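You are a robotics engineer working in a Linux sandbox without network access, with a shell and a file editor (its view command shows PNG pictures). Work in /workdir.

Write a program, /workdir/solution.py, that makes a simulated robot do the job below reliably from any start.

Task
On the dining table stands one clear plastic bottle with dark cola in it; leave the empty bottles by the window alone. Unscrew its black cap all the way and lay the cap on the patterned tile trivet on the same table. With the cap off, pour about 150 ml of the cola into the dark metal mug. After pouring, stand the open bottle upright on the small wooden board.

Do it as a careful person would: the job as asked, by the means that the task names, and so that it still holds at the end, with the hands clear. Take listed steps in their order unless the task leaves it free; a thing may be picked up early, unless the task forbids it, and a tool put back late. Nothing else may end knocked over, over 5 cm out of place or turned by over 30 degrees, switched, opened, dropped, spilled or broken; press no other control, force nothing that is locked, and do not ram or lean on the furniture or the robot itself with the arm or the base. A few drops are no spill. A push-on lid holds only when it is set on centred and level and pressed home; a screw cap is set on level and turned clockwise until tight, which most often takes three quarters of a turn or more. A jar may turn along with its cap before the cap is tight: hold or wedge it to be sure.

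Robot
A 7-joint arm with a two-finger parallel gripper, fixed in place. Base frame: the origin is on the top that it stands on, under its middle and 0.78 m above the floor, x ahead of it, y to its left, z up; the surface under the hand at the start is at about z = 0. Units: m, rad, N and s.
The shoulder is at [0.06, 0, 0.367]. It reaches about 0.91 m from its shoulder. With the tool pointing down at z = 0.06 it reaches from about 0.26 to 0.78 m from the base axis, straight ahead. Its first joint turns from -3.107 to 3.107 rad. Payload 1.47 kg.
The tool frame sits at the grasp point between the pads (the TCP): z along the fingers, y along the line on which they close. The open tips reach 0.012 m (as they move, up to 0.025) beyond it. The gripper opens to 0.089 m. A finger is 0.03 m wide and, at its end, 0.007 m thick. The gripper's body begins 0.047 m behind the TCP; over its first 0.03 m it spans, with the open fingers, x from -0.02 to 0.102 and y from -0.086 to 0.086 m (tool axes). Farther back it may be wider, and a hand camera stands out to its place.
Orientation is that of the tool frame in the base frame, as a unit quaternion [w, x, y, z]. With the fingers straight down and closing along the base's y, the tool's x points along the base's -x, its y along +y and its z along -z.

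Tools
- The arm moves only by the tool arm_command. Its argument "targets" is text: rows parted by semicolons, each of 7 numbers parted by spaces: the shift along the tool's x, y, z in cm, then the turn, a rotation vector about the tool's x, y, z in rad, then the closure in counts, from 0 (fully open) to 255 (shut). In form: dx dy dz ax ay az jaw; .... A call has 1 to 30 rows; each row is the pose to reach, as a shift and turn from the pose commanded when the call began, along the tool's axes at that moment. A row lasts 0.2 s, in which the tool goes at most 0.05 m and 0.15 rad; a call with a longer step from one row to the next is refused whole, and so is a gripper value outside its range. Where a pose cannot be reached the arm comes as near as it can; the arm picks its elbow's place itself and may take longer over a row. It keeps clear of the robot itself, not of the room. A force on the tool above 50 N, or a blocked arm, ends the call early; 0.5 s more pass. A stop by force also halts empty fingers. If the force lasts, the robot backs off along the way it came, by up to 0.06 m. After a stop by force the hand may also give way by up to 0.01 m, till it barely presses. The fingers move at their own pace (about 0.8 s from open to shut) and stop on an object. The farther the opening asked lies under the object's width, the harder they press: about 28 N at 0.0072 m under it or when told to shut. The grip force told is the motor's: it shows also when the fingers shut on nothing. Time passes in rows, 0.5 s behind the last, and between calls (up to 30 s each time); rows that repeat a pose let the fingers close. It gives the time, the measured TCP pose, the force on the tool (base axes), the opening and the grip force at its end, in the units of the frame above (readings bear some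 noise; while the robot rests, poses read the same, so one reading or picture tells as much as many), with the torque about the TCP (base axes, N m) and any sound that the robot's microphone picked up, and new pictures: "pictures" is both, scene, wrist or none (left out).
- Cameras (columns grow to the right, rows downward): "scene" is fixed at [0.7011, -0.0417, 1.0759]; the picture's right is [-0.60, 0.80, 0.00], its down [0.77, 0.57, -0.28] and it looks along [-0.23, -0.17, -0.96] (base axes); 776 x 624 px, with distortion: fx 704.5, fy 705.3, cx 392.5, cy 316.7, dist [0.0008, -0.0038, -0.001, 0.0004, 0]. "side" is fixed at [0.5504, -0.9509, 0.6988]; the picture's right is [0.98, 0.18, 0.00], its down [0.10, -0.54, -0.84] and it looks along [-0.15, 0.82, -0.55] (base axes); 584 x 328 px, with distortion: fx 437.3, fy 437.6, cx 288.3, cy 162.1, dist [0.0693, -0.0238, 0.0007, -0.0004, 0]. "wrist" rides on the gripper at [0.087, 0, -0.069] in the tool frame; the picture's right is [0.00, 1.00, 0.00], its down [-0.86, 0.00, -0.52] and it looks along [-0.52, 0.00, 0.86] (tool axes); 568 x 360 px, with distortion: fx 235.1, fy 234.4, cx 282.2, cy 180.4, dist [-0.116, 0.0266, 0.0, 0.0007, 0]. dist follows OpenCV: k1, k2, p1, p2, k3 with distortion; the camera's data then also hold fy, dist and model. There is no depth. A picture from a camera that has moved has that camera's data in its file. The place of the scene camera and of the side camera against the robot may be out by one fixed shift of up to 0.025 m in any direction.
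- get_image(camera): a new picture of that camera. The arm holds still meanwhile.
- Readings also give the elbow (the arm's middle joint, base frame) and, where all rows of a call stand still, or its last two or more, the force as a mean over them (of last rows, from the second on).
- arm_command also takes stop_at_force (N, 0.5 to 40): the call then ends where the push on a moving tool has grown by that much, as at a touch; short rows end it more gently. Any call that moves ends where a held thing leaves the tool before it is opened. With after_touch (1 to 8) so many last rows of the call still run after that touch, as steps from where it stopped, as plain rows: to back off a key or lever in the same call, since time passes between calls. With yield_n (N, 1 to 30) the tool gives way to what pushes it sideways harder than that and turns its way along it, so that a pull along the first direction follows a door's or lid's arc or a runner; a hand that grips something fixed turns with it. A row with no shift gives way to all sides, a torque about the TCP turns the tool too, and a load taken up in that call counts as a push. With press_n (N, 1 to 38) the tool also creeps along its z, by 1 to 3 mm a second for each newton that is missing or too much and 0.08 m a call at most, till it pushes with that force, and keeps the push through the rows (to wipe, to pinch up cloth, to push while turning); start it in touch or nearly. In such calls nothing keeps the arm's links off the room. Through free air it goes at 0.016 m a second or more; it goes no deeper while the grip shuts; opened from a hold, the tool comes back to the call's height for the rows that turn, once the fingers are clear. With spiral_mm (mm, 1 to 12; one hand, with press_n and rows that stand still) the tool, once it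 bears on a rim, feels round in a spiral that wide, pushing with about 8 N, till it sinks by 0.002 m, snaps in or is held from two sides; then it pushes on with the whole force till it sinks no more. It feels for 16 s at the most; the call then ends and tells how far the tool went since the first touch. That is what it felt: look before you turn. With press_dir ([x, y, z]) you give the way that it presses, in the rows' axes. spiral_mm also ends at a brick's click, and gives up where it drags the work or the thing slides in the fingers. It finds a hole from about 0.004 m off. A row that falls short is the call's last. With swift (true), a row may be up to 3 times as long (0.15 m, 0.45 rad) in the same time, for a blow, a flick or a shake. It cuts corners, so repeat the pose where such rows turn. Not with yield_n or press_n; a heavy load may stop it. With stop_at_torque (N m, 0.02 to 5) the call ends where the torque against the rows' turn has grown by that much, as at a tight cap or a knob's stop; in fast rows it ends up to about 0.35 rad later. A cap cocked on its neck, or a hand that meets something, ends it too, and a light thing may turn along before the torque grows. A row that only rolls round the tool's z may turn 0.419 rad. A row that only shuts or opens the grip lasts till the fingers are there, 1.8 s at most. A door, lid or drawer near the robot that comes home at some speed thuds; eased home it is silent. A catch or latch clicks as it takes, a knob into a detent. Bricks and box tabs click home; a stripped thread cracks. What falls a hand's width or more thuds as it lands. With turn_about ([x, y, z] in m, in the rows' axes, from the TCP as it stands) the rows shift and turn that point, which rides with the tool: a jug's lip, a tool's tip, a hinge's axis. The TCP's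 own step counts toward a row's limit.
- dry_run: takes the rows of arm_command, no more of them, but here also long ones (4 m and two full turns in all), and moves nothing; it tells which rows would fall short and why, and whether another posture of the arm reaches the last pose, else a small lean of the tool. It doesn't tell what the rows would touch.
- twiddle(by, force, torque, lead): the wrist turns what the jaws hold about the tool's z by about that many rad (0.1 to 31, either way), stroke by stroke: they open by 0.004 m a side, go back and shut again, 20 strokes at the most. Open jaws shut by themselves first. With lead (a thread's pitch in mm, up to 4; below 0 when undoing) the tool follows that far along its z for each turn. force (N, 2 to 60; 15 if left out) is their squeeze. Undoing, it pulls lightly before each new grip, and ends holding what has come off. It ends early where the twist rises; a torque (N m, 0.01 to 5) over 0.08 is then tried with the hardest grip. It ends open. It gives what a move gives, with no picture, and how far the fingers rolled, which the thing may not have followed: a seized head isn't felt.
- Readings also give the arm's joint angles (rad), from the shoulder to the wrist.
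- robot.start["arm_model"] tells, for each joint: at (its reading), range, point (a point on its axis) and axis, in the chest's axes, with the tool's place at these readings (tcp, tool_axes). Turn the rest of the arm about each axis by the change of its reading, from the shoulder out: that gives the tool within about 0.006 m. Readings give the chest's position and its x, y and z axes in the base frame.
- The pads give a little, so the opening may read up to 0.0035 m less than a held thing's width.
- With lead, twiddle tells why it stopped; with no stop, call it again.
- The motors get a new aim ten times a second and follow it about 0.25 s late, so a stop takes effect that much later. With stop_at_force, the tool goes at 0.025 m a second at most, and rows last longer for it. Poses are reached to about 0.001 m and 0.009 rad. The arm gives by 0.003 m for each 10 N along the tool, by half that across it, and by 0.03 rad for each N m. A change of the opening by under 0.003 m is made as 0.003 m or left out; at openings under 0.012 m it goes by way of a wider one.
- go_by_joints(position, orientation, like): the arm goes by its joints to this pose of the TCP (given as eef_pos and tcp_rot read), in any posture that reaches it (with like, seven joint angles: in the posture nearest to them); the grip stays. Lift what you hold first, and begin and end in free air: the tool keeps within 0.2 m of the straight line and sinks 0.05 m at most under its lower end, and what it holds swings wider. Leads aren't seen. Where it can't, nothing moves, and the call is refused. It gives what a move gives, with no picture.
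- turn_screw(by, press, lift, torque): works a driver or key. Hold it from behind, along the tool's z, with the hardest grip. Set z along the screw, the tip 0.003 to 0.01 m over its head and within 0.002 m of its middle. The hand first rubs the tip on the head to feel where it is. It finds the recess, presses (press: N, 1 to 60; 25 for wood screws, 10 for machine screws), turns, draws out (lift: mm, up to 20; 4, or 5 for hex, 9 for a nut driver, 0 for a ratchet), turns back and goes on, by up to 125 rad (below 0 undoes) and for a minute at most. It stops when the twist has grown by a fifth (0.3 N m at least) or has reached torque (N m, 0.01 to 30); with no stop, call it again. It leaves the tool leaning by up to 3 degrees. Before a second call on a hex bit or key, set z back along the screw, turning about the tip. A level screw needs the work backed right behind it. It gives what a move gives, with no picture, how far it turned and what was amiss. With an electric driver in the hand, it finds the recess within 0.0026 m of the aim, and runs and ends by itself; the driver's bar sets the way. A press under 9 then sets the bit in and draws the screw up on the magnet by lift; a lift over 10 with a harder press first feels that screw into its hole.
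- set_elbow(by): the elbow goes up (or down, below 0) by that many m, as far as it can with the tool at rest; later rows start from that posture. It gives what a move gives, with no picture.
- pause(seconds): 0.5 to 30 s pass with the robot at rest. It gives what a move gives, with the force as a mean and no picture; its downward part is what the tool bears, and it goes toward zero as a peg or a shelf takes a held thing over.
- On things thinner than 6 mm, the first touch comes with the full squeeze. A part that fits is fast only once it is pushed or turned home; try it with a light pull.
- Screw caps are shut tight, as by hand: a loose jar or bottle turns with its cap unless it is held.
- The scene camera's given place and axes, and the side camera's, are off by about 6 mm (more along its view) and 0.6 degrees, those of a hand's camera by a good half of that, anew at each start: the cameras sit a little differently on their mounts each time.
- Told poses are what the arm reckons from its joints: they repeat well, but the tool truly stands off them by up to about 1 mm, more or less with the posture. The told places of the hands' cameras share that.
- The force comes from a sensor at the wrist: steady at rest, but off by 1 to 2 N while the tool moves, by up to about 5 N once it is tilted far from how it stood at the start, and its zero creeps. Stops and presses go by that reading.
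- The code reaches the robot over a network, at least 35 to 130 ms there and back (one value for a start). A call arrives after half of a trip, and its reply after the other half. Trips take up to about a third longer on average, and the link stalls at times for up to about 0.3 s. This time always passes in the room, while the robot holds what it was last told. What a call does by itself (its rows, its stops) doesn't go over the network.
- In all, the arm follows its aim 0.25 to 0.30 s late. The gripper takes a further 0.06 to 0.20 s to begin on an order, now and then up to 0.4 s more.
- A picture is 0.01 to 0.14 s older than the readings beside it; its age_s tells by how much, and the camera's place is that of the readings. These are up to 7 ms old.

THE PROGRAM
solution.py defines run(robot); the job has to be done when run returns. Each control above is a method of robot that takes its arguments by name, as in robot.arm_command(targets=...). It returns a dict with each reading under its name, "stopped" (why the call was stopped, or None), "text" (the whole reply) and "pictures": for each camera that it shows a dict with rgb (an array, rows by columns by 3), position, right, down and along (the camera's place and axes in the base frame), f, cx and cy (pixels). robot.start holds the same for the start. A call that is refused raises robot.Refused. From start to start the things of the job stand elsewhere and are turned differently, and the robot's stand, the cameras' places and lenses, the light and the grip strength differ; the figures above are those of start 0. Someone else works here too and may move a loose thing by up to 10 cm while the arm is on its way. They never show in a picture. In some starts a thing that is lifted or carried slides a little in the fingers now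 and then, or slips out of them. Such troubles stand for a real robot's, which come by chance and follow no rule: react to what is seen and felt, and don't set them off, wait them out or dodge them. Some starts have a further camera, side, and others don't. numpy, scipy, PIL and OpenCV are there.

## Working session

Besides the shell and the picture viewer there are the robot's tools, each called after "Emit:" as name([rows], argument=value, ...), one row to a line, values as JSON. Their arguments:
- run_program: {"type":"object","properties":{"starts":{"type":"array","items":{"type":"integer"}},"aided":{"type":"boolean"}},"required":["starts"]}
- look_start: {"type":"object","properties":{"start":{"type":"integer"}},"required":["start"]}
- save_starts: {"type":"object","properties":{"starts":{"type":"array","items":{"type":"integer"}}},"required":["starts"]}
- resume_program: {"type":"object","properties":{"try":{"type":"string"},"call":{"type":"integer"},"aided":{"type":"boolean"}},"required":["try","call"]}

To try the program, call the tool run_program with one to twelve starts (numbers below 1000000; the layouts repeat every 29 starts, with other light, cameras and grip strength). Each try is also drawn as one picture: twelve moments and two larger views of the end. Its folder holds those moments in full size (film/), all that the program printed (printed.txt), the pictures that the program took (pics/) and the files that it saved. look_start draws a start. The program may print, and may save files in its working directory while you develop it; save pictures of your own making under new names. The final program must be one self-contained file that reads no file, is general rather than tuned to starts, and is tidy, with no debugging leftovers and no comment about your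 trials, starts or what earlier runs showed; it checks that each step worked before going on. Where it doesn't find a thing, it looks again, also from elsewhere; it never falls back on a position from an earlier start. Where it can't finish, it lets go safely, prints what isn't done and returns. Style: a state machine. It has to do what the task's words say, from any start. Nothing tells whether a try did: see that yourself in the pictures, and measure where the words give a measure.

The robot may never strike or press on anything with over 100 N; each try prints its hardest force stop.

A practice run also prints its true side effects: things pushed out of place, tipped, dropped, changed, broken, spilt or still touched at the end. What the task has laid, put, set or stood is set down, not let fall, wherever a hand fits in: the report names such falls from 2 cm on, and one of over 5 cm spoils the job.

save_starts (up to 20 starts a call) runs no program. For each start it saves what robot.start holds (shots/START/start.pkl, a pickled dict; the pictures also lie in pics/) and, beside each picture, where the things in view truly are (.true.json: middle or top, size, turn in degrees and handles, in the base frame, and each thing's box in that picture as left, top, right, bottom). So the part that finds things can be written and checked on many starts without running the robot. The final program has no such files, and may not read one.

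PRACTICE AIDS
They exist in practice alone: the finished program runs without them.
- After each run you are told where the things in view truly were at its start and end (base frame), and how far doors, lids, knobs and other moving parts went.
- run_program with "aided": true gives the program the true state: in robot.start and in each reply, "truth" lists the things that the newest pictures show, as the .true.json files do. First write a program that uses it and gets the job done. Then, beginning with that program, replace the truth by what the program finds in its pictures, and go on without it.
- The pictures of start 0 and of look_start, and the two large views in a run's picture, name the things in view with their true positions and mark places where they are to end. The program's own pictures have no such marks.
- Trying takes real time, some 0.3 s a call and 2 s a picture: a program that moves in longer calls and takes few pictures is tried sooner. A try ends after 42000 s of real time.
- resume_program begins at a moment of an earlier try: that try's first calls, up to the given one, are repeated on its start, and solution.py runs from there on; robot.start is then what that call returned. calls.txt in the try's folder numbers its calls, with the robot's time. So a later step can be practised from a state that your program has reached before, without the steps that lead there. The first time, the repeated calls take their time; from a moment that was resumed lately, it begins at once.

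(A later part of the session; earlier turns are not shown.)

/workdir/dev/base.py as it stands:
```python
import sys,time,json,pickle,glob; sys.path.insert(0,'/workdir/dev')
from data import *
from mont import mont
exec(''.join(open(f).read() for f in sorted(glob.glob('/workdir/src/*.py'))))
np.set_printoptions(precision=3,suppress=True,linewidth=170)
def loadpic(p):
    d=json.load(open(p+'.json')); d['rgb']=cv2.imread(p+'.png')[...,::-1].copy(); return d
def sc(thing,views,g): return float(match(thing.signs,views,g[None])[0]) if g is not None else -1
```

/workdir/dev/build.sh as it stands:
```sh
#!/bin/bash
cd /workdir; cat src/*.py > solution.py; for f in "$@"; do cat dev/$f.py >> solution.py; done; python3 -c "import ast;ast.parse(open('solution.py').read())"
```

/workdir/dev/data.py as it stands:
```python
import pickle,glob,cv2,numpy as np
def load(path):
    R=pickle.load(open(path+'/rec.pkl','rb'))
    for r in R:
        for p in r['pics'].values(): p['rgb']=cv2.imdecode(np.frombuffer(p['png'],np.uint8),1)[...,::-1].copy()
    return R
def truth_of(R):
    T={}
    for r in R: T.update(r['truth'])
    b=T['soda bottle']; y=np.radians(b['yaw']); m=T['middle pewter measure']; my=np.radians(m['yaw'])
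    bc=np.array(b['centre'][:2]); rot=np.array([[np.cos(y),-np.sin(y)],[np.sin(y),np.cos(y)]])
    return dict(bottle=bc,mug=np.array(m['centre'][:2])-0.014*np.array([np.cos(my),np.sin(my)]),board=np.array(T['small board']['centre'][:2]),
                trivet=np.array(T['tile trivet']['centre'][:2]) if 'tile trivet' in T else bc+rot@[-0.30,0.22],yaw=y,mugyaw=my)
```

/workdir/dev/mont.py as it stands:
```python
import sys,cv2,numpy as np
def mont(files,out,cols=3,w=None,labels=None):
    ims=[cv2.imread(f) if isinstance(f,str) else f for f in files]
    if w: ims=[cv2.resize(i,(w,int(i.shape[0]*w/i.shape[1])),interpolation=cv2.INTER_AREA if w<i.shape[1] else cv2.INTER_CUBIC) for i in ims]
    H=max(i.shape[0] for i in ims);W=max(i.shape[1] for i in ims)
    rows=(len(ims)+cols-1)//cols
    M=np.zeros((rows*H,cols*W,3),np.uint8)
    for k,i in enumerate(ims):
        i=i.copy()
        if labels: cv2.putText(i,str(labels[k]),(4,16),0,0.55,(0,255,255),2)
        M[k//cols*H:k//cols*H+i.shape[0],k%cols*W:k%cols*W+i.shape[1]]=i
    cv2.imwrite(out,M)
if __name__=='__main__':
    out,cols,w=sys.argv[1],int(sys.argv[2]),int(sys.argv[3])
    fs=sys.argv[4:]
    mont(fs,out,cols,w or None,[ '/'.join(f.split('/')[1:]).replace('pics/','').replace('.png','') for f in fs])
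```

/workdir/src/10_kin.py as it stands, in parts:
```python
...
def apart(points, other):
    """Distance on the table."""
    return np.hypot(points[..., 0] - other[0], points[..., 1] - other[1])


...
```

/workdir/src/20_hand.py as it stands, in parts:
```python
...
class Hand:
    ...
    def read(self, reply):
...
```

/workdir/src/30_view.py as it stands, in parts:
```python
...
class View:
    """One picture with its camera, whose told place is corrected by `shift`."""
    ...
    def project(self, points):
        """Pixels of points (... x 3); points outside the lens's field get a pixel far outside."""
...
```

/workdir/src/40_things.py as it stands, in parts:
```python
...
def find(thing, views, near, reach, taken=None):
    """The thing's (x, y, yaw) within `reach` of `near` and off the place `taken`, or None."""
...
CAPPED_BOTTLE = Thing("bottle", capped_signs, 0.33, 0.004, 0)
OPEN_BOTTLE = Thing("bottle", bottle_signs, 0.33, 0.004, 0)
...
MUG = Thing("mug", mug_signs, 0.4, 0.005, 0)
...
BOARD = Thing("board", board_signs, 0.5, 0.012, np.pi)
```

```bash
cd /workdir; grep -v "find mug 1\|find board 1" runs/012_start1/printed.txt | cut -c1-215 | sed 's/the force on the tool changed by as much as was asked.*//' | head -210
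```

```text
   . 0.0 __init__<__init__ [0.3988 0.0017 0.4658] F [0. 0. 0.] M [0.0, 0.0, 0.0] w 0.0887 0.1 q [ 1.46 -0.96 -0.81  2.02 -0.66  1.83 -2.42]  
   0.0 s  survey
   . 6.8 swing<hover<survey [0.3023 0.2664 0.4996] F [ 0.1 -0.1  0.3] M [0.02, 0.0, 0.01] w 0.0887 0.1 q [ 0.77 -0.37  0.05  1.91  0.01  1.6   2.72]  
   . 8.9 swing<hover<survey [0.4104 0.0828 0.5004] F [0.  0.1 0.3] M [-0.01, 0.0, 0.0] w 0.0887 0.0 q [ 0.23 -0.37  0.    1.91  0.    1.6   2.74]  
   . 11.7 swing<hover<survey [ 0.396  -0.1284  0.4997] F [0.5 0.3 0. ] M [-0.05, 0.08, 0.0] w 0.0887 0.1 q [-0.38 -0.37  0.01  1.91  0.    1.6   2.74]  
      find bottle 3 reach 0.6 [0.6941 0.1292 0.    ] 0.51 d=0.295 
      find mug 3 reach 0.6 [0.5157 0.327  0.    ] 0.77 d=0.223 
      find board 3 reach 0.6 [0.3929 0.456  0.7941] 0.84 d=0.319 
      find trivet 3 reach 0.6 [0.3234 0.0737 0.1309] 0.95 d=0.099 
  11.7 s  grip_cap
   . 30.2 swing<hover<grip_cap [0.6945 0.129  0.3051] F [-0.2  0.1  0. ] M [-0.01, -0.02, 0.0] w 0.0887 0.2 q [ 0.19  0.65  0.01  1.19 -0.    1.3  -0.4 ]  
      find bottle 1 reach 0.04 [0.6923 0.1224 0.    ] 0.64 d=0.007 
   . 32.0 roll<grip_cap [0.6943 0.1289 0.3049] F [0.  0.  0.1] M [0.01, 0.01, 0.0] w 0.0887 0.0 q [ 0.36  0.66 -0.25  1.18  0.16  1.31  1.09]  
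   . 33.4 roll<grip_cap [0.6944 0.1292 0.3053] F [0. 0. 0.] M [0.0, 0.0, 0.0] w 0.0887 0.0 q [ 0.51  0.7  -0.5   1.18  0.33  1.33  2.58]  
      find bottle 1 reach 0.04 [0.6933 0.1314 0.    ] 0.66 d=0.002 
   . 34.5 move<grip_cap [0.6925 0.1277 0.3048] F [ 0.2  0.6 -0.2] M [-0.08, 0.03, 0.0] w 0.0887 0.1 q [ 0.51  0.7  -0.5   1.18  0.32  1.34  2.58]  
   . 36.1 weigh<grip_cap [0.692  0.1266 0.3053] F [ 0.13  0.22 -0.08] M [-0.05, 0.0, -0.01] w 0.0887 0.1 q [ 0.51  0.7  -0.5   1.18  0.32  1.34  2.58]  
   . 38.7 move<grip_cap [0.6932 0.1274 0.2563] F [0.  0.3 0.2] M [-0.04, 0.01, 0.0] w 0.0887 0.1 q [ 0.52  0.73 -0.49  1.27  0.34  1.22  2.56]  
   . 40.8 move<grip<grip_cap [0.6932 0.1274 0.2566] F [-0.08  0.21  0.19] M [0.01, 0.01, 0.04] w 0.0376 27.8 q [ 0.52  0.73 -0.49  1.27  0.34  1.22  2.56]  
  40.8 s  loosen_cap
   . 42.0 move<press_centred<loosen_cap [0.6958 0.1272 0.2568] F [-3.43 -0.11 16.1 ] M [-0.15, 0.28, -0.01] w 0.0376 27.5 q [ 0.52  0.73 -0.48  1.27  0.35  1.21  2.55]  
   . 43.3 move<press_centred<loosen_cap [0.6946 0.127  0.257 ] F [-4.07 -0.26 23.59] M [0.21, 0.25, 0.03] w 0.0376 28.1 q [ 0.52  0.72 -0.48  1.29  0.35  1.2   2.55]  
   . 44.6 move<press_centred<loosen_cap [0.6935 0.1274 0.2565] F [-3.24 -0.44 24.2 ] M [0.22, 0.03, 0.02] w 0.0376 27.6 q [ 0.52  0.73 -0.49  1.29  0.34  1.2   2.56]  
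   . 45.9 move<press_centred<loosen_cap [0.6933 0.1274 0.2565] F [-2.1   0.5  24.47] M [0.07, -0.11, -0.03] w 0.0376 28.1 q [ 0.52  0.73 -0.49  1.29  0.34  1.2   2.56]  
   . 47.2 move<press_centred<loosen_cap [0.6934 0.1274 0.2565] F [ 1.48  0.96 23.96] M [0.11, -0.15, -0.09] w 0.0376 27.7 q [ 0.52  0.73 -0.49  1.28  0.34  1.21  2.56]  
   . 48.5 move<press_centred<loosen_cap [0.6934 0.1275 0.2565] F [ 1.15  1.05 24.64] M [0.1, -0.15, -0.13] w 0.0376 27.8 q [ 0.52  0.73 -0.49  1.28  0.34  1.21  2.57]  
   . 49.3 roll<loosen_cap [0.6935 0.1275 0.2567] F [ 1.4  1.  25. ] M [-0.02, -0.16, -0.18] w 0.0376 27.3 q [ 0.48  0.72 -0.43  1.28  0.29  1.2   2.24]  
   . 50.2 roll<loosen_cap [0.6934 0.1276 0.2569] F [ 0.5  0.7 25.8] M [0.02, -0.02, -0.07] w 0.0376 27.9 q [ 0.44  0.7  -0.36  1.28  0.24  1.2   1.91]  
   . 51.5 move<press_centred<loosen_cap [0.6915 0.1268 0.2573] F [4.63 0.96 8.72] M [0.04, -0.6, 0.0] w 0.0376 27.1 q [ 0.44  0.7  -0.36  1.3   0.24  1.19  1.91]  
   . 52.7 move<press_centred<loosen_cap [0.6917 0.1275 0.2569] F [2.8  1.4  3.93] M [-0.01, -0.6, 0.03] w 0.0376 27.3 q [ 0.44  0.71 -0.36  1.27  0.24  1.21  1.91]  
   . 54.0 move<press_centred<loosen_cap [0.6918 0.127  0.2572] F [1.53 1.08 3.55] M [-0.1, -0.35, 0.03] w 0.0376 27.3 q [ 0.44  0.71 -0.36  1.27  0.25  1.22  1.91]  
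   . 55.3 move<press_centred<loosen_cap [0.692  0.1269 0.2572] F [-0.01  0.9   3.98] M [-0.14, 0.05, 0.0] w 0.0376 27.4 q [ 0.43  0.71 -0.35  1.27  0.25  1.22  1.91]  
  55.3 s  unscrew_cap
   . 56.2 move<unscrew_cap [0.6912 0.1273 0.2572] F [0.1 0.9 4. ] M [-0.08, 0.27, -0.02] w 0.0376 28.0 q [ 0.44  0.7  -0.36  1.28  0.25  1.21  1.91]  
   . 57.9 roll<unscrew_cap [0.6918 0.1268 0.2584] F [-0.1  0.6  3.8] M [-0.19, -0.01, -0.03] w 0.0376 27.6 q [ 0.22  0.67 -0.04  1.3   0.02  1.18  0.23]  
   . 58.8 move<unscrew_cap [0.6922 0.1269 0.2584] F [-1.   0.3  3.6] M [-0.32, 0.07, -0.01] w 0.0376 28.0 q [ 0.22  0.67 -0.04  1.29  0.02  1.18  0.23]  
   . 60.5 roll<unscrew_cap [0.6933 0.1257 0.2597] F [-0.6 -0.5  4.2] M [-0.17, -0.12, 0.0] w 0.0376 28.1 q [ 0.    0.69  0.29  1.29 -0.19  1.19 -1.46]  
   . 62.2 move<grip<unscrew_cap [0.6932 0.1258 0.2597] F [-0.21  0.07  0.03] M [-0.06, 0.02, 0.0] w 0.0536 0.1 q [ 0.    0.68  0.29  1.29 -0.19  1.19 -1.46]  
   . 63.8 roll<unscrew_cap [0.6917 0.1262 0.2567] F [0.4 0.  0.1] M [0.01, 0.06, 0.0] w 0.0536 0.1 q [ 0.24  0.67 -0.06  1.3   0.05  1.18  0.42]  
   . 65.5 roll<unscrew_cap [0.6924 0.1262 0.2574] F [0.1 0.2 0. ] M [-0.03, 0.02, -0.01] w 0.0536 0.1 q [ 0.47  0.71 -0.41  1.29  0.28  1.21  2.29]  
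   . 67.3 move<grip<unscrew_cap [0.6928 0.1261 0.2574] F [-0.49  0.6   0.24] M [0.0, 0.09, -0.02] w 0.0373 27.5 q [ 0.46  0.71 -0.4   1.28  0.28  1.21  2.29]  
   . 68.2 move<unscrew_cap [0.6919 0.1268 0.2575] F [-0.9  0.8 -0.1] M [0.03, 0.08, 0.0] w 0.0373 27.9 q [ 0.47  0.7  -0.41  1.29  0.28  1.2   2.29]  
   . 69.9 roll<unscrew_cap [0.6931 0.1264 0.258 ] F [ 0.6 -1.3  3. ] M [-0.04, 0.03, -0.01] w 0.0373 27.8 q [ 0.26  0.67 -0.09  1.3   0.05  1.17  0.61]  
   . 70.8 move<unscrew_cap [0.6929 0.1259 0.2581] F [ 0.8 -1.1  2.7] M [-0.09, -0.03, 0.0] w 0.0373 27.6 q [ 0.26  0.67 -0.08  1.3   0.06  1.17  0.6 ]  
   . 72.5 roll<unscrew_cap [0.6935 0.1267 0.2586] F [ 0.5 -1.3  4.1] M [-0.08, -0.04, -0.02] w 0.0373 27.6 q [ 0.04  0.68  0.24  1.29 -0.16  1.19 -1.08]  
   . 73.8 move<unscrew_cap [0.6921 0.1274 0.2659] F [ 0.6 -0.3 -0.6] M [-0.06, 0.01, -0.01] w 0.0373 27.4 q [ 0.04  0.68  0.24  1.27 -0.16  1.21 -1.08]  
   . 75.4 weigh<unscrew_cap [0.6921 0.1272 0.266 ] F [ 0.53 -0.5  -0.42] M [0.0, 0.01, 0.0] w 0.0373 27.5 q [ 0.04  0.68  0.24  1.27 -0.16  1.21 -1.08]  
  75.4 s  lay_cap
   . 76.8 move<rise<lay_cap [0.6922 0.1275 0.3008] F [ 0.1  0.4 -0.2] M [-0.05, 0.02, 0.0] w 0.0373 27.3 q [ 0.04  0.66  0.24  1.2  -0.15  1.3  -1.08]  
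   . 82.7 move<lay_cap [0.3534 0.0722 0.3001] F [-0.1  0.2  0.1] M [-0.03, 0.0, 0.0] w 0.0373 27.6 q [ 0.   -0.57  0.22  2.63  0.14  1.08  1.83]  
      find trivet 1 reach 0.14 [0.3248 0.0684 0.192 ] 0.98 d=0.005 
   . 84.8 move<lay_cap [0.3531 0.0736 0.1496] F [0.2 0.3 0. ] M [-0.05, 0.03, 0.0] w 0.0373 27.5 q [-0.03 -0.18  0.3   2.84  0.12  0.48  1.86]  
      find trivet 1 reach 0.14 [0.3245 0.0695 0.0698] 0.95 d=0.001 
   . 86.3 move<lay_cap [0.3534 0.0739 0.0672] F [-0.1  0.3 -0.1] M [-0.05, -0.01, -0.01] w 0.0373 26.8 q [-0.01  0.2   0.19  2.82 -0.26  0.13  2.13]  
   . 90.3 move<touch_down<lay_cap [0.3544 0.0736 0.0408] F [ 0.1  0.2 -0.1] M [-0.03, 0.02, 0.0] w 0.0373 27.8 q [ 0.12  0.32  0.04  2.79 -0.33  0.04  2.2 ] stopped in row 17: the force on the tool changed by as muc
   . 91.3 move<touch_down<lay_cap [0.3544 0.0736 0.0407] F [-0.1  0.2 -0.2] M [-0.03, -0.02, -0.01] w 0.0373 27.1 q [ 0.12  0.33  0.04  2.79 -0.33  0.04  2.19] stopped in row 2: the force on the tool changed by as m
   . 92.8 move<grip<lay_cap [0.3545 0.0736 0.0406] F [0.   0.02 0.13] M [0.02, 0.0, -0.01] w 0.0887 0.1 q [ 0.12  0.33  0.04  2.79 -0.33  0.03  2.19]  
  92.8 s  survey
   . 95.5 move<rise<survey [0.3534 0.074  0.3297] F [ 0.1  0.3 -0.3] M [-0.05, 0.01, -0.01] w 0.0887 0.1 q [-0.04 -0.61  0.25  2.56  0.15  1.18  1.81]  
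   . 97.3 swing<hover<survey [0.3018 0.2664 0.5006] F [ 0.1  0.1 -0.3] M [0.0, 0.01, -0.01] w 0.0887 0.0 q [ 0.8  -0.36  0.02  1.9   0.    1.6   2.74]  
   . 100.0 swing<hover<survey [0.41   0.0835 0.5001] F [ 0.2  0.2 -0.1] M [-0.03, 0.04, -0.01] w 0.0887 0.1 q [ 0.23 -0.36  0.    1.91  0.    1.6   2.74]  
   . 102.0 swing<hover<survey [ 0.3957 -0.1294  0.4998] F [ 0.3  0.2 -0.4] M [-0.02, 0.04, -0.01] w 0.0887 0.1 q [-0.38 -0.37  0.01  1.91  0.    1.6   2.74]  
      find bottle 3 reach 0.14 [0.6958 0.1211 0.    ] 0.54 d=0.007 
      find mug 3 reach 0.14 [0.5147 0.323  0.    ] 0.76 d=0.004 
      find board 3 reach 0.14 [0.3921 0.4522 0.7941] 0.82 d=0.004 
      find trivet 3 reach 0.14 [0.3241 0.0691 0.1222] 0.90 d=0.000 
      find cap 3 reach 0.14 [0.3466 0.0695 0.    ] 0.69 d=0.008 
 102.0 s  grip_bottle
   . 108.5 swing<grip_bottle [ 0.5846 -0.0153  0.4199] F [ 0.1  1.  -0.7] M [0.05, -0.06, -0.08] w 0.0887 0.1 q [-0.29 -0.02 -0.15  2.25  1.55  1.25  0.95]  
   . 111.0 move<grip_bottle [ 0.5847 -0.0156  0.1776] F [ 0.5  0.6 -0.8] M [0.06, -0.06, -0.01] w 0.0887 0.1 q [-0.33  0.56 -0.13  2.2   1.75  1.35  0.38]  
      find bottle 1 reach 0.04 [0.7054 0.1325 0.    ] 0.52 d=0.015 
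   . 112.6 move<grip_bottle [0.6404 0.0527 0.159 ] F [ 0.1  0.8 -0.4] M [0.01, -0.04, -0.07] w 0.0887 0.1 q [-0.22  0.67 -0.03  2.07  1.91  1.22  0.39]  
      find bottle 1 reach 0.04 [0.697  0.1287 0.    ] 0.59 d=0.008 
   . 113.8 move<grip_bottle [0.662  0.085  0.1502] F [ 0.2  0.6 -0.6] M [0.05, -0.06, -0.04] w 0.0887 0.2 q [-0.18  0.72  0.01  2.    1.97  1.17  0.39]  
   . 116.5 move<grip_bottle [0.6897 0.1211 0.1409] F [ 0.3  0.8 -0.6] M [0.03, -0.05, -0.05] w 0.0887 0.1 q [-0.12  0.79  0.05  1.9   2.03  1.1   0.39]  
   . 118.1 weigh<grip_bottle [0.6898 0.1211 0.141 ] F [ 0.19  0.78 -0.52] M [0.03, -0.06, -0.06] w 0.0887 0.2 q [-0.12  0.79  0.05  1.9   2.03  1.1   0.39]  
   . 119.9 move<grip<grip_bottle [0.6904 0.1202 0.1417] F [ 1.25 -0.7   0.79] M [-0.03, -0.13, -0.09] w 0.0796 28.6 q [-0.12  0.79  0.05  1.9   2.03  1.1   0.39]  
   . 121.3 move<rise<grip_bottle [0.6899 0.1211 0.1534] F [ 0.2  0.9 -8.1] M [0.01, -0.02, -0.08] w 0.0796 27.8 q [-0.12  0.76  0.05  1.91  2.02  1.09  0.42]  
   . 123.0 weigh<grip_bottle [0.6902 0.1211 0.1537] F [ 0.19  0.92 -8.08] M [0.03, -0.04, -0.1] w 0.0796 27.8 q [-0.12  0.76  0.05  1.91  2.02  1.09  0.42]  
   . 125.6 move<rise<grip_bottle [0.6902 0.1206 0.34  ] F [ 0.4  1.2 -7.9] M [-0.01, -0.02, -0.07] w 0.0796 27.7 q [-0.11  0.33  0.06  2.01  1.87  0.96  0.77]  
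 125.6 s  pour
   . 130.5 move<pour [0.4927 0.3282 0.3413] F [ 0.2  0.7 -7.9] M [0.01, 0.0, 0.0] w 0.0796 27.8 q [0.08 0.04 0.27 2.38 1.9  1.01 0.69]  
   . 134.4 tilt<_tl<pour [0.4086 0.351  0.2251] F [ 0.5  0.7 -8. ] M [-0.07, -0.35, 0.06] w 0.0796 28.2 q [0.08 0.35 0.29 2.48 1.92 1.24 1.24]  
      tilt 55.0 -> 54.9
   . 135.8 weigh<dose<pour [0.4086 0.351  0.2254] F [ 0.48  0.7  -7.98] M [-0.08, -0.35, 0.06] w 0.0796 27.9 q [0.08 0.35 0.29 2.48 1.92 1.24 1.24]  
   . 136.6 tilt<_tl<dose<pour [0.4086 0.3508 0.2205] F [ 0.3  0.9 -8.1] M [-0.06, -0.35, 0.02] w 0.0796 28.1 q [0.08 0.37 0.29 2.47 1.92 1.24 1.26]  
      tilt 56.5 -> 56.7
   . 137.7 weigh<dose<pour [0.4083 0.3509 0.2206] F [ 0.42  0.78 -7.86] M [-0.1, -0.34, 0.05] w 0.0796 27.4 q [0.08 0.37 0.29 2.47 1.92 1.24 1.26]  
   . 138.6 tilt<_tl<dose<pour [0.4058 0.3516 0.2172] F [ 0.5  0.5 -8.2] M [-0.04, -0.34, 0.07] w 0.0796 28.4 q [0.08 0.38 0.29 2.47 1.92 1.25 1.27]  
      tilt 58.0 -> 57.9
   . 139.7 weigh<dose<pour [0.4057 0.3514 0.2172] F [ 0.46  0.61 -7.95] M [-0.05, -0.35, 0.05] w 0.0796 28.0 q [0.08 0.38 0.29 2.47 1.92 1.25 1.27]  
   . 140.6 tilt<_tl<dose<pour [0.4054 0.3514 0.2122] F [ 0.6  1.  -7.8] M [-0.12, -0.36, 0.05] w 0.0796 28.0 q [0.11 0.4  0.25 2.46 1.92 1.27 1.29]  
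      tilt 59.5 -> 59.6
   . 141.7 weigh<dose<pour [0.4052 0.3517 0.2122] F [ 0.47  0.73 -7.89] M [-0.07, -0.36, 0.06] w 0.0796 27.4 q [0.11 0.4  0.25 2.46 1.92 1.27 1.29]  
   . 142.6 tilt<_tl<dose<pour [0.4037 0.3515 0.2082] F [ 0.7  1.  -7.7] M [-0.11, -0.32, 0.09] w 0.0796 27.6 q [0.11 0.42 0.25 2.47 1.93 1.28 1.29]  
      tilt 61.0 -> 61.0
   . 143.7 weigh<dose<pour [0.4039 0.3514 0.208 ] F [ 0.46  0.71 -7.91] M [-0.08, -0.36, 0.04] w 0.0796 27.8 q [0.11 0.42 0.25 2.47 1.93 1.28 1.29]  
   . 144.5 tilt<_tl<dose<pour [0.402  0.3533 0.2052] F [ 0.4  1.  -7.4] M [-0.09, -0.35, 0.06] w 0.0796 27.5 q [0.11 0.43 0.25 2.46 1.92 1.28 1.31]  
      tilt 62.5 -> 62.4
   . 145.6 weigh<dose<pour [0.4024 0.3529 0.2048] F [ 0.56  0.71 -7.9 ] M [-0.06, -0.36, 0.07] w 0.0796 27.7 q [0.11 0.44 0.25 2.46 1.92 1.28 1.31]  
   . 146.5 tilt<_tl<dose<pour [0.4016 0.3519 0.2004] F [ 0.7  0.7 -8.1] M [-0.06, -0.36, 0.09] w 0.0796 28.0 q [0.1  0.45 0.25 2.45 1.91 1.29 1.32]  
      tilt 64.0 -> 64.0
   . 147.6 weigh<dose<pour [0.4015 0.352  0.2005] F [ 0.58  0.69 -8.05] M [-0.08, -0.35, 0.07] w 0.0796 28.3 q [0.1  0.45 0.25 2.45 1.92 1.29 1.32]  
   . 148.6 tilt<_tl<dose<pour [0.4009 0.3527 0.1963] F [ 0.6  0.4 -8.4] M [-0.03, -0.37, 0.08] w 0.0796 27.6 q [0.1  0.47 0.25 2.44 1.91 1.3  1.34]  
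      tilt 65.5 -> 65.6
   . 149.7 weigh<dose<pour [0.4008 0.3529 0.1964] F [ 0.64  0.44 -8.08] M [-0.05, -0.36, 0.12] w 0.0796 27.7 q [0.1  0.47 0.25 2.44 1.91 1.3  1.34]  
   . 150.6 tilt<_tl<dose<pour [0.4011 0.3531 0.1929] F [ 0.6  0.6 -7.9] M [-0.08, -0.36, 0.08] w 0.0796 27.4 q [0.1  0.48 0.25 2.44 1.91 1.3  1.35]  
      tilt 67.0 -> 66.8
   . 151.7 weigh<dose<pour [0.4009 0.3532 0.1929] F [ 0.62  0.6  -8.03] M [-0.06, -0.36, 0.08] w 0.0796 27.8 q [0.1  0.48 0.25 2.44 1.91 1.3  1.35]  
   . 152.7 tilt<_tl<dose<pour [0.3975 0.3532 0.1884] F [ 0.4  1.1 -7.7] M [-0.03, -0.36, 0.02] w 0.0796 27.3 q [0.1  0.5  0.25 2.44 1.92 1.31 1.35]  
      tilt 68.5 -> 68.6
   . 153.8 weigh<dose<pour [0.3975 0.3529 0.1884] F [ 0.7   0.82 -8.07] M [-0.05, -0.37, 0.06] w 0.0796 28.2 q [0.1  0.51 0.25 2.44 1.92 1.31 1.36]  
   . 154.7 tilt<_tl<dose<pour [0.3994 0.3531 0.1843] F [ 0.5  0.5 -8.1] M [-0.05, -0.37, 0.05] w 0.0796 28.1 q [0.1  0.52 0.25 2.43 1.9  1.31 1.38]  
      tilt 70.0 -> 69.9
   . 155.8 weigh<dose<pour [0.3991 0.3531 0.1843] F [ 0.49  0.55 -8.14] M [-0.07, -0.36, 0.09] w 0.0796 27.4 q [0.1  0.52 0.25 2.43 1.9  1.31 1.38]  
   . 156.7 tilt<_tl<dose<pour [0.3978 0.3531 0.1848] F [ 0.7  0.9 -8. ] M [-0.06, -0.36, 0.1] w 0.0796 27.6 q [0.09 0.53 0.25 2.43 1.9  1.32 1.4 ]  
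      tilt 71.5 -> 71.6
   . 157.8 weigh<dose<pour [0.3979 0.3532 0.1849] F [ 0.72  0.82 -8.02] M [-0.07, -0.36, 0.11] w 0.0796 27.9 q [0.09 0.53 0.25 2.43 1.9  1.32 1.4 ]  
   . 158.7 tilt<_tl<dose<pour [0.3972 0.3541 0.1846] F [ 0.6  0.9 -8.2] M [-0.04, -0.36, 0.08] w 0.0796 28.4 q [0.09 0.53 0.25 2.43 1.9  1.32 1.41]  
      tilt 73.0 -> 72.5
   . 159.8 weigh<dose<pour [0.3972 0.3541 0.1846] F [ 0.78  0.7  -8.1 ] M [-0.05, -0.36, 0.09] w 0.0796 27.9 q [0.09 0.53 0.25 2.43 1.9  1.32 1.41]  
   . 160.6 tilt<_tl<dose<pour [0.3958 0.3537 0.1848] F [ 0.6  0.9 -8.3] M [-0.03, -0.36, 0.09] w 0.0796 27.8 q [0.09 0.54 0.26 2.43 1.91 1.33 1.44]  
      tilt 74.5 -> 74.8
   . 161.7 weigh<dose<pour [0.3961 0.3539 0.1851] F [ 0.67  0.79 -8.2 ] M [-0.03, -0.35, 0.1] w 0.0796 27.7 q [0.09 0.54 0.26 2.43 1.91 1.33 1.44]  
   . 162.6 tilt<_tl<dose<pour [0.3966 0.3538 0.1847] F [ 0.7  0.6 -8. ] M [-0.06, -0.34, 0.1] w 0.0796 27.7 q [0.08 0.54 0.26 2.43 1.89 1.33 1.47]  
      tilt 76.0 -> 76.0
   . 163.7 weigh<dose<pour [0.3963 0.3538 0.1846] F [ 0.67  0.67 -8.12] M [-0.05, -0.34, 0.12] w 0.0796 27.9 q [0.08 0.54 0.26 2.43 1.9  1.33 1.46]  
   . 164.6 tilt<_tl<dose<pour [0.3957 0.3547 0.1853] F [ 0.7  0.8 -8.1] M [-0.04, -0.34, 0.09] w 0.0796 27.1 q [0.08 0.55 0.26 2.43 1.89 1.34 1.49]  
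      tilt 77.5 -> 77.6
   . 165.7 weigh<dose<pour [0.3956 0.3547 0.1853] F [ 0.63  0.74 -8.03] M [-0.04, -0.34, 0.08] w 0.0796 27.7 q [0.08 0.55 0.26 2.43 1.89 1.34 1.49]  
   . 166.7 tilt<_tl<dose<pour [0.3966 0.3537 0.1856] F [ 0.6  0.6 -8. ] M [-0.04, -0.32, 0.08] w 0.0796 28.2 q [0.08 0.55 0.26 2.42 1.89 1.34 1.51]  
      tilt 79.0 -> 78.6
   . 167.8 weigh<dose<pour [0.3961 0.3539 0.1853] F [ 0.62  0.53 -8.19] M [-0.01, -0.33, 0.13] w 0.0796 27.8 q [0.08 0.55 0.26 2.42 1.89 1.34 1.51]  
   . 168.6 tilt<_tl<dose<pour [0.395  0.3539 0.1853] F [ 0.8  0.9 -8.3] M [-0.01, -0.32, 0.09] w 0.0796 27.2 q [0.07 0.56 0.26 2.42 1.89 1.35 1.54]  
      tilt 80.5 -> 80.7
   . 169.8 weigh<dose<pour [0.3951 0.3539 0.1853] F [ 0.74  0.7  -8.18] M [-0.02, -0.32, 0.08] w 0.0796 27.1 q [0.07 0.55 0.26 2.42 1.89 1.35 1.54]  
   . 170.6 tilt<_tl<dose<pour [0.395  0.3539 0.1871] F [ 0.9  0.7 -8. ] M [-0.04, -0.31, 0.12] w 0.0796 27.8 q [0.07 0.56 0.26 2.42 1.88 1.36 1.56]  
      tilt 82.0 -> 81.9
   . 171.7 weigh<dose<pour [0.395  0.3539 0.1869] F [ 0.72  0.75 -8.16] M [-0.01, -0.31, 0.1] w 0.0796 28.3 q [0.07 0.56 0.26 2.42 1.88 1.35 1.56]  
   . 172.6 tilt<_tl<dose<pour [0.395  0.354  0.1887] F [ 0.8  0.7 -8.4] M [0.03, -0.29, 0.09] w 0.0796 27.9 q [0.07 0.56 0.27 2.42 1.88 1.36 1.59]  
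      tilt 83.5 -> 83.7
   . 173.7 weigh<dose<pour [0.395  0.354  0.1885] F [ 0.66  0.65 -8.22] M [0.0, -0.3, 0.1] w 0.0796 27.7 q [0.07 0.56 0.27 2.42 1.88 1.36 1.59]  
   . 174.6 tilt<_tl<dose<pour [0.3951 0.3553 0.1901] F [ 0.4  0.5 -7.9] M [-0.02, -0.28, 0.05] w 0.0796 27.8 q [0.06 0.56 0.27 2.42 1.88 1.36 1.61]  
      tilt 85.0 -> 84.8
   . 175.7 weigh<dose<pour [0.3953 0.3553 0.1901] F [ 0.61  0.62 -7.94] M [-0.03, -0.29, 0.06] w 0.0796 27.7 q [0.06 0.56 0.27 2.42 1.88 1.36 1.61]  
   . 176.6 tilt<_tl<dose<pour [0.3953 0.3534 0.1919] F [ 0.7  0.5 -7.8] M [0.02, -0.25, 0.09] w 0.0796 28.0 q [0.06 0.55 0.27 2.43 1.88 1.36 1.65]  
      tilt 86.5 -> 86.6
   . 177.7 weigh<dose<pour [0.3953 0.3536 0.1919] F [ 0.59  0.77 -7.54] M [0.04, -0.25, 0.08] w 0.0796 28.0 q [0.06 0.55 0.27 2.43 1.88 1.36 1.65]  
   . 178.8 weigh<dose<pour [0.3952 0.3536 0.192 ] F [ 0.56  0.78 -7.37] M [0.01, -0.25, 0.05] w 0.0796 28.3 q [0.06 0.55 0.27 2.43 1.88 1.36 1.65]  
   . 179.9 weigh<dose<pour [0.3952 0.3536 0.192 ] F [ 0.58  0.79 -7.21] M [0.01, -0.25, 0.09] w 0.0796 27.4 q [0.06 0.55 0.27 2.43 1.88 1.36 1.65]  
   . 181.0 weigh<dose<pour [0.3952 0.3536 0.192 ] F [ 0.61  0.8  -7.12] M [0.02, -0.24, 0.08] w 0.0796 27.7 q [0.06 0.55 0.27 2.43 1.88 1.36 1.65]  
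   . 181.9 tilt<_tl<dose<pour [0.3948 0.3543 0.1927] F [ 1.   1.  -7.1] M [0.05, -0.22, 0.14] w 0.0796 28.1 q [0.05 0.56 0.28 2.43 1.89 1.38 1.65]  
      tilt 87.5 -> 87.6
   . 183.0 weigh<dose<pour [0.395  0.3542 0.1927] F [ 0.7   0.75 -6.97] M [0.01, -0.23, 0.1] w 0.0796 27.2 q [0.05 0.56 0.27 2.43 1.88 1.38 1.65]  
   . 184.1 weigh<dose<pour [0.3949 0.3542 0.1927] F [ 0.67  0.74 -6.85] M [0.03, -0.23, 0.12] w 0.0796 28.0 q [0.05 0.56 0.27 2.43 1.88 1.38 1.65]  
   . 185.2 weigh<dose<pour [0.395  0.3541 0.1927] F [ 0.69  0.76 -6.73] M [0.02, -0.22, 0.09] w 0.0796 27.9 q [0.05 0.56 0.27 2.43 1.88 1.38 1.65]  
   . 186.3 tilt<_tl<dose<pour [0.3953 0.3541 0.1854] F [ 0.5  0.2 -6.6] M [0.0, -0.29, 0.09] w 0.0796 28.0 q [0.07 0.55 0.26 2.43 1.9  1.34 1.53]  
      tilt 80.5 -> 80.3
   . 187.9 weigh<dose<pour [0.3949 0.3544 0.1855] F [ 0.57  0.94 -6.41] M [-0.06, -0.28, 0.04] w 0.0796 27.3 q [0.07 0.55 0.27 2.43 1.9  1.34 1.53]  
          poured 175 ml
   . 193.2 tilt<_tl<pour [0.494  0.3286 0.3404] F [ 0.6  1.5 -6.5] M [0.04, -0.03, 0.0] w 0.0796 28.0 q [0.11 0.06 0.24 2.37 1.89 1.02 0.69]  
      tilt 0.0 -> 0.0
 193.2 s  stand_bottle
   . 196.0 move<stand_bottle [0.382  0.4695 0.3399] F [ 0.8  0.9 -6.2] M [-0.02, 0.03, 0.1] w 0.0796 28.2 q [0.34 0.04 0.46 2.37 2.26 0.79 0.54]  
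   . 198.8 move<set_down<stand_bottle [0.3826 0.4704 0.1868] F [ 0.4  0.6 -6.3] M [0.02, 0.01, 0.04] w 0.0796 27.5 q [0.36 0.5  0.39 2.31 2.37 0.97 0.12]  
   . 203.9 move<touch_down<set_down<stand_bottle [0.3827 0.4708 0.1486] F [ 1.4  1.2 -4.3] M [0.12, 0.0, 0.07] w 0.0796 27.8 q [0.37 0.63 0.36 2.27 2.37 1.02 0.04] stopped in row 22: the force on the tool changed by
   . 205.1 move<touch_down<set_down<stand_bottle [0.3825 0.4704 0.1486] F [ 1.4  1.1 -3.8] M [0.11, -0.02, 0.04] w 0.0796 27.6 q [0.37 0.62 0.36 2.27 2.37 1.02 0.04] stopped in row 3: the force on the tool changed b
 205.1 s  back_off
   . 206.1 move<grip<back_off<back_off [0.3825 0.4705 0.1487] F [ 0.95  0.83 -1.55] M [0.12, -0.01, 0.09] w 0.0887 0.1 q [0.37 0.62 0.36 2.27 2.36 1.02 0.04]  
   . 208.0 move<back_off<back_off [0.368  0.3834 0.1672] F [ 0.8  0.7 -0.7] M [0.08, 0.01, 0.1] w 0.0887 0.1 q [0.23 0.44 0.31 2.52 2.22 1.14 0.08]  
      LEVELPIC mount [ 0.0029 -0.0034 -0.    ] spot [0.3821 0.4695 0.    ] weight 7.5600000000000005
   . 211.4 move<rise<rise<back_off [0.3684 0.3819 0.419 ] F [ 0.8  0.9 -0.6] M [0.05, 0.01, 0.08] w 0.0887 0.0 q [ 0.26 -0.39  0.35  2.58  1.97  0.92  0.92]  
 211.4 s  survey
   . 214.5 swing<hover<survey [0.3022 0.2667 0.4989] F [-0.4  1.  -0.4] M [-0.13, -0.05, -0.03] w 0.0887 0.1 q [ 0.8  -0.37  0.02  1.91  0.01  1.6   2.73]  
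   . 217.2 swing<hover<survey [0.4102 0.0842 0.5003] F [ 0.5  0.5 -0.3] M [-0.07, 0.07, -0.01] w 0.0887 0.0 q [ 0.23 -0.37  0.    1.91  0.    1.6   2.74]  
   . 219.1 swing<hover<survey [ 0.3955 -0.1297  0.4999] F [ 0.3  0.5 -0.2] M [-0.07, 0.04, -0.02] w 0.0887 0.0 q [-0.38 -0.36  0.    1.9   0.    1.61  2.74]  
      find bottle 3 reach 0.14 [0.3837 0.4781 0.    ] 0.54 d=0.009 
      find mug 3 reach 0.14 [0.515 0.323 0.   ] 0.76 d=0.000 
      find board 3 reach 0.14 [0.3919 0.452  0.8029] 0.71 d=0.000 
      find trivet 3 reach 0.14 [0.3238 0.0695 0.1134] 0.90 d=0.000 
      find cap 3 reach 0.14 [0.3462 0.0693 0.    ] 0.70 d=0.000 
Done.
```

View /workdir/runs/012_start1/film.png

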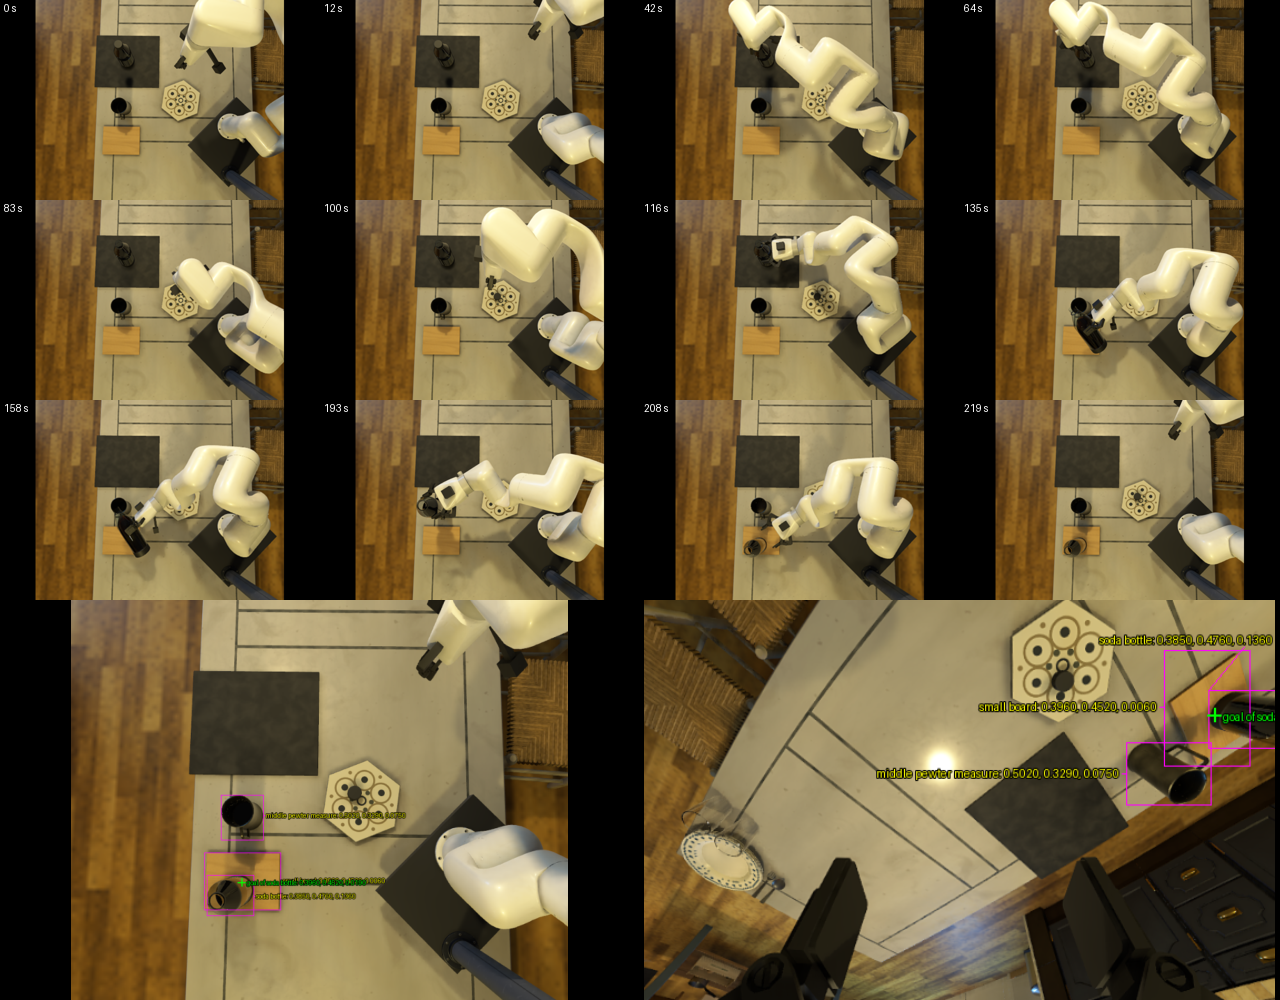

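```bash
cd /workdir; ls runs/012_start1/pics | tr '\n' ' '; grep -n get_image runs/012_start1/calls.txt | tr '\n' ' '; cat > dev/level.py <<'E'
exec(open('/workdir/dev/base.py').read())
import re,os
def level(path,spot,base,mount):
    d=loadpic(path); R=np.array([d['right'],d['down'],d['along']])
    y=R[0]; z=R[2]*0.857+R[1]*-0.515; z/=np.linalg.norm(z); x=np.cross(y,z)
    v=View(d,np.c_[x,y,z]@mount)
    g=find(OPEN_BOTTLE._replace(sure=-1),[v],spot,0.02); u=(v.origin-g)*[1,1,0]; u/=np.linalg.norm(u)
    g=g+u*(u@(spot-g))
    f=np.arctan2(u[1],u[0]); zs=np.arange(0.0,0.24,0.0005); an=f+np.radians(np.arange(-60,61,1.))
    r=np.interp(zs,[0,.172,.228],[.0395,.0395,.019])
    P=np.stack([g[0]+r[:,None]*np.cos(an),g[1]+r[:,None]*np.sin(an),base+zs[:,None]+0*an],-1)
    im=cv2.remap(d['rgb'],v.project(P),None,cv2.INTER_LINEAR); L=np.log(im.astype(np.float32).mean(2)+8)
    L=cv2.GaussianBlur(L,(0,0),1.0)
    step=np.zeros(len(zs)); step[4:-4]=np.percentile(L[8:]-L[:-8],30,axis=1)
    foot=zs[np.argmax(np.where((zs>0.015)&(zs<0.04),step,-9))]
    k=np.argmax(np.where((zs>0.05)&(zs<0.21),step,-9))
    out=(255*(im[...,::-1]/255.)**0.5).astype(np.uint8).copy(); out[k,:12]=(0,0,255); out[k,-12:]=(0,0,255)
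    return zs[k],foot,step[k],out[::-1].copy()
def side_pics(run):
    out=[]
    for f in sorted(glob.glob(run+'/pics/*_wrist.json')):
        d=json.load(open(f))
        if d['along'][2]>0.1 and d['position'][2]<0.13: out.append((f[:-5],d))
    return out
def measure(run):
    txt=open(run+'/printed.txt').read(); m=re.findall(r'LEVELPIC mount \[(.*?)\] spot \[(.*?)\] weight (\S+)',txt)
    if not m: return None
    mount=np.array(m[-1][0].split(),float); P=side_pics(run)
    def spot(d,back):
        R=np.array([d['right'],d['down'],d['along']]); y=R[0]; z=R[2]*0.857+R[1]*-0.515; z/=np.linalg.norm(z); x=np.cross(y,z)
        return (np.array(d['position'])-0.087*x+(0.069+back)*z)*[1,1,0]
    first=[p for p in P if p[1]['position'][2]<0.095][0]; last=P[-1]
    a=level(first[0],spot(first[1],0.09),0.005,mount); b=level(last[0],spot(last[1],0.094),0.012,mount)
    return a,b,float(m[-1][2]),re.findall(r'poured (\S+) ml',txt)
if __name__=='__main__':
    ims=[];lab=[]
    for run in sys.argv[1:]:
        r=measure(run)
        if r is None: print(run,'no level'); continue
        a,b,w,p=r; print(run,'weight %.2f'%w,'level %.4f -> %.4f (foot %.4f %.4f; step %.2f %.2f) drop %.1f mm = %.0f ml'%(a[0],b[0],a[1],b[1],a[2],b[2],1000*(a[0]-b[0]),1e6*(a[0]-b[0])*np.pi*0.039**2),'weighed',p)
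        ims+=[a[3],b[3]]; lab+=[run.split('start')[-1],'']
    mont(ims,'/workdir/view/level.png',min(12,len(ims)),None,lab)
E
python3 dev/level.py runs/012_start1
```

```text
000_scene.json 000_scene.png 000_side.json 000_side.png 000_wrist.json 000_wrist.png 003_wrist.json 003_wrist.png 004_scene.json 004_scene.png 006_wrist.json 006_wrist.png 007_scene.json 007_scene.png 009_wrist.json 009_wrist.png 010_scene.json 010_scene.png 013_wrist.json 013_wrist.png 016_wrist.json 016_wrist.png 058_wrist.json 058_wrist.png 060_wrist.json 060_wrist.png 069_wrist.json 069_wrist.png 070_scene.json 070_scene.png 072_wrist.json 072_wrist.png 073_scene.json 073_scene.png 075_wrist.json 075_wrist.png 076_scene.json 076_scene.png 080_wrist.json 080_wrist.png 082_wrist.json 082_wrist.png 092_scene.json 092_scene.png 096_scene.json 096_scene.png 156_scene.json 156_scene.png 158_scene.json 158_scene.png 159_scene.json 159_scene.png 166_wrist.json 166_wrist.png 169_wrist.json 169_wrist.png 170_scene.json 170_scene.png 172_wrist.json 172_wrist.png 173_scene.json 173_scene.png 175_wrist.json 175_wrist.png 176_scene.json 176_scene.png 2:2 6.9 s get_image 3:3 7.1 s get_image 5:5 9.0 s get_image 6:6 9.2 s get_image 8:8 11.8 s get_image 9:9 11.9 s get_image 11:11 30.3 s get_image 14:14 33.5 s get_image 47:47 82.8 s get_image 49:49 84.9 s get_image 56:56 97.5 s get_image 57:57 97.6 s get_image 59:59 100.1 s get_image 60:60 100.3 s get_image 62:62 102.1 s get_image 63:63 102.2 s get_image 66:66 111.1 s get_image 68:68 112.7 s get_image 76:76 125.7 s get_image 79:79 134.5 s get_image 133:133 193.3 s get_image 135:135 196.1 s get_image 136:136 196.4 s get_image 142:142 208.1 s get_image 145:145 214.6 s get_image 146:146 214.7 s get_image 148:148 217.3 s get_image 149:149 217.4 s get_image 151:151 219.2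 s get_image 152:152 219.4 s get_image runs/012_start1 weight 7.56 level 0.1230 -> 0.0930 (foot 0.0290 0.0290; step 1.08 0.93) drop 30.0 mm = 143 ml weighed ['175']
```

View /workdir/view/level.png

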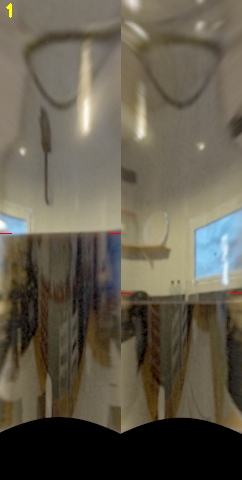

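```bash
cd /workdir; cat > dev/p7.py <<'E'
exec(open('dev/base.py').read())
A=[]
for st in [0,2,3,4,5,6,7,8,9,10,11,12]:
    R=load('runs/011_start%d'%st); T=truth_of(R); D={r['tag']:r for r in R}
    g=[find(CAPPED_BOTTLE,[View(D[t]['pics']['wrist'])],T['bottle'],0.03) for t in ('cap2','cap0')]
    mount=D['cap0']['axes'].T@(g[0]-g[1])/2; row=[]
    for k in (0,0.6,1):
        V=[View(r['pics']['wrist'],r['axes']@mount*k) for r in R[:3]]
        row.append([1000*apart(find(th,V,T[th.name],0.03),T[th.name]) for th in (OPEN_BOTTLE,MUG,BOARD)])
    A.append(row); print(st,(mount*1000).round(1),np.array(row).round(1).tolist())
print(np.sqrt((np.array(A)**2).mean(0)))
E
python3 dev/p7.py
```

```text
0 [ 0.5 -1.4 -0. ] [[4.1, 5.9, 4.3], [3.3, 5.3, 3.5], [2.5, 5.0, 3.0]]
2 [-1.6  3.6  0. ] [[3.6, 4.3, 7.4], [2.3, 2.4, 5.1], [2.5, 1.8, 4.0]]
3 [-2.7  0.2  0. ] [[6.7, 1.1, 4.2], [5.1, 0.4, 3.2], [3.7, 1.0, 2.5]]
4 [ 2.3 -5.2 -0. ] [[4.4, 6.3, 4.8], [2.3, 3.3, 1.9], [1.0, 2.4, 0.8]]
5 [-0.3  1.1  0. ] [[4.7, 4.5, 9.1], [4.8, 4.0, 8.6], [4.7, 3.6, 8.0]]
6 [4.3 0.7 0. ] [[3.7, 3.0, 1.2], [2.8, 0.4, 3.0], [3.3, 1.0, 4.3]]
7 [-1.8  1.4  0. ] [[5.8, 2.5, 7.8], [4.8, 1.6, 6.0], [4.3, 1.3, 5.4]]
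8 [-2.8  1.8 -0. ] [[11.7, 5.9, 12.1], [10.6, 5.1, 10.7], [10.5, 4.5, 9.8]]
9 [-4.7  0.1 -0. ] [[12.0, 4.0, 12.9], [7.4, 1.3, 10.6], [6.5, 1.3, 9.2]]
10 [-0.7 -1.4  0. ] [[3.9, 6.5, 5.4], [3.0, 5.4, 4.8], [2.6, 4.9, 4.4]]
11 [-0.9 -0.  -0. ] [[4.4, 0.6, 5.7], [1.8, 0.2, 5.1], [1.3, 0.4, 4.9]]
12 [-0.1  0.6 -0. ] [[2.9, 3.8, 4.3], [2.8, 3.6, 4.3], [3.0, 3.2, 4.2]]
[[6.368 4.445 7.395]
 [4.901 3.31  6.238]
 [4.552 2.99  5.674]]
```

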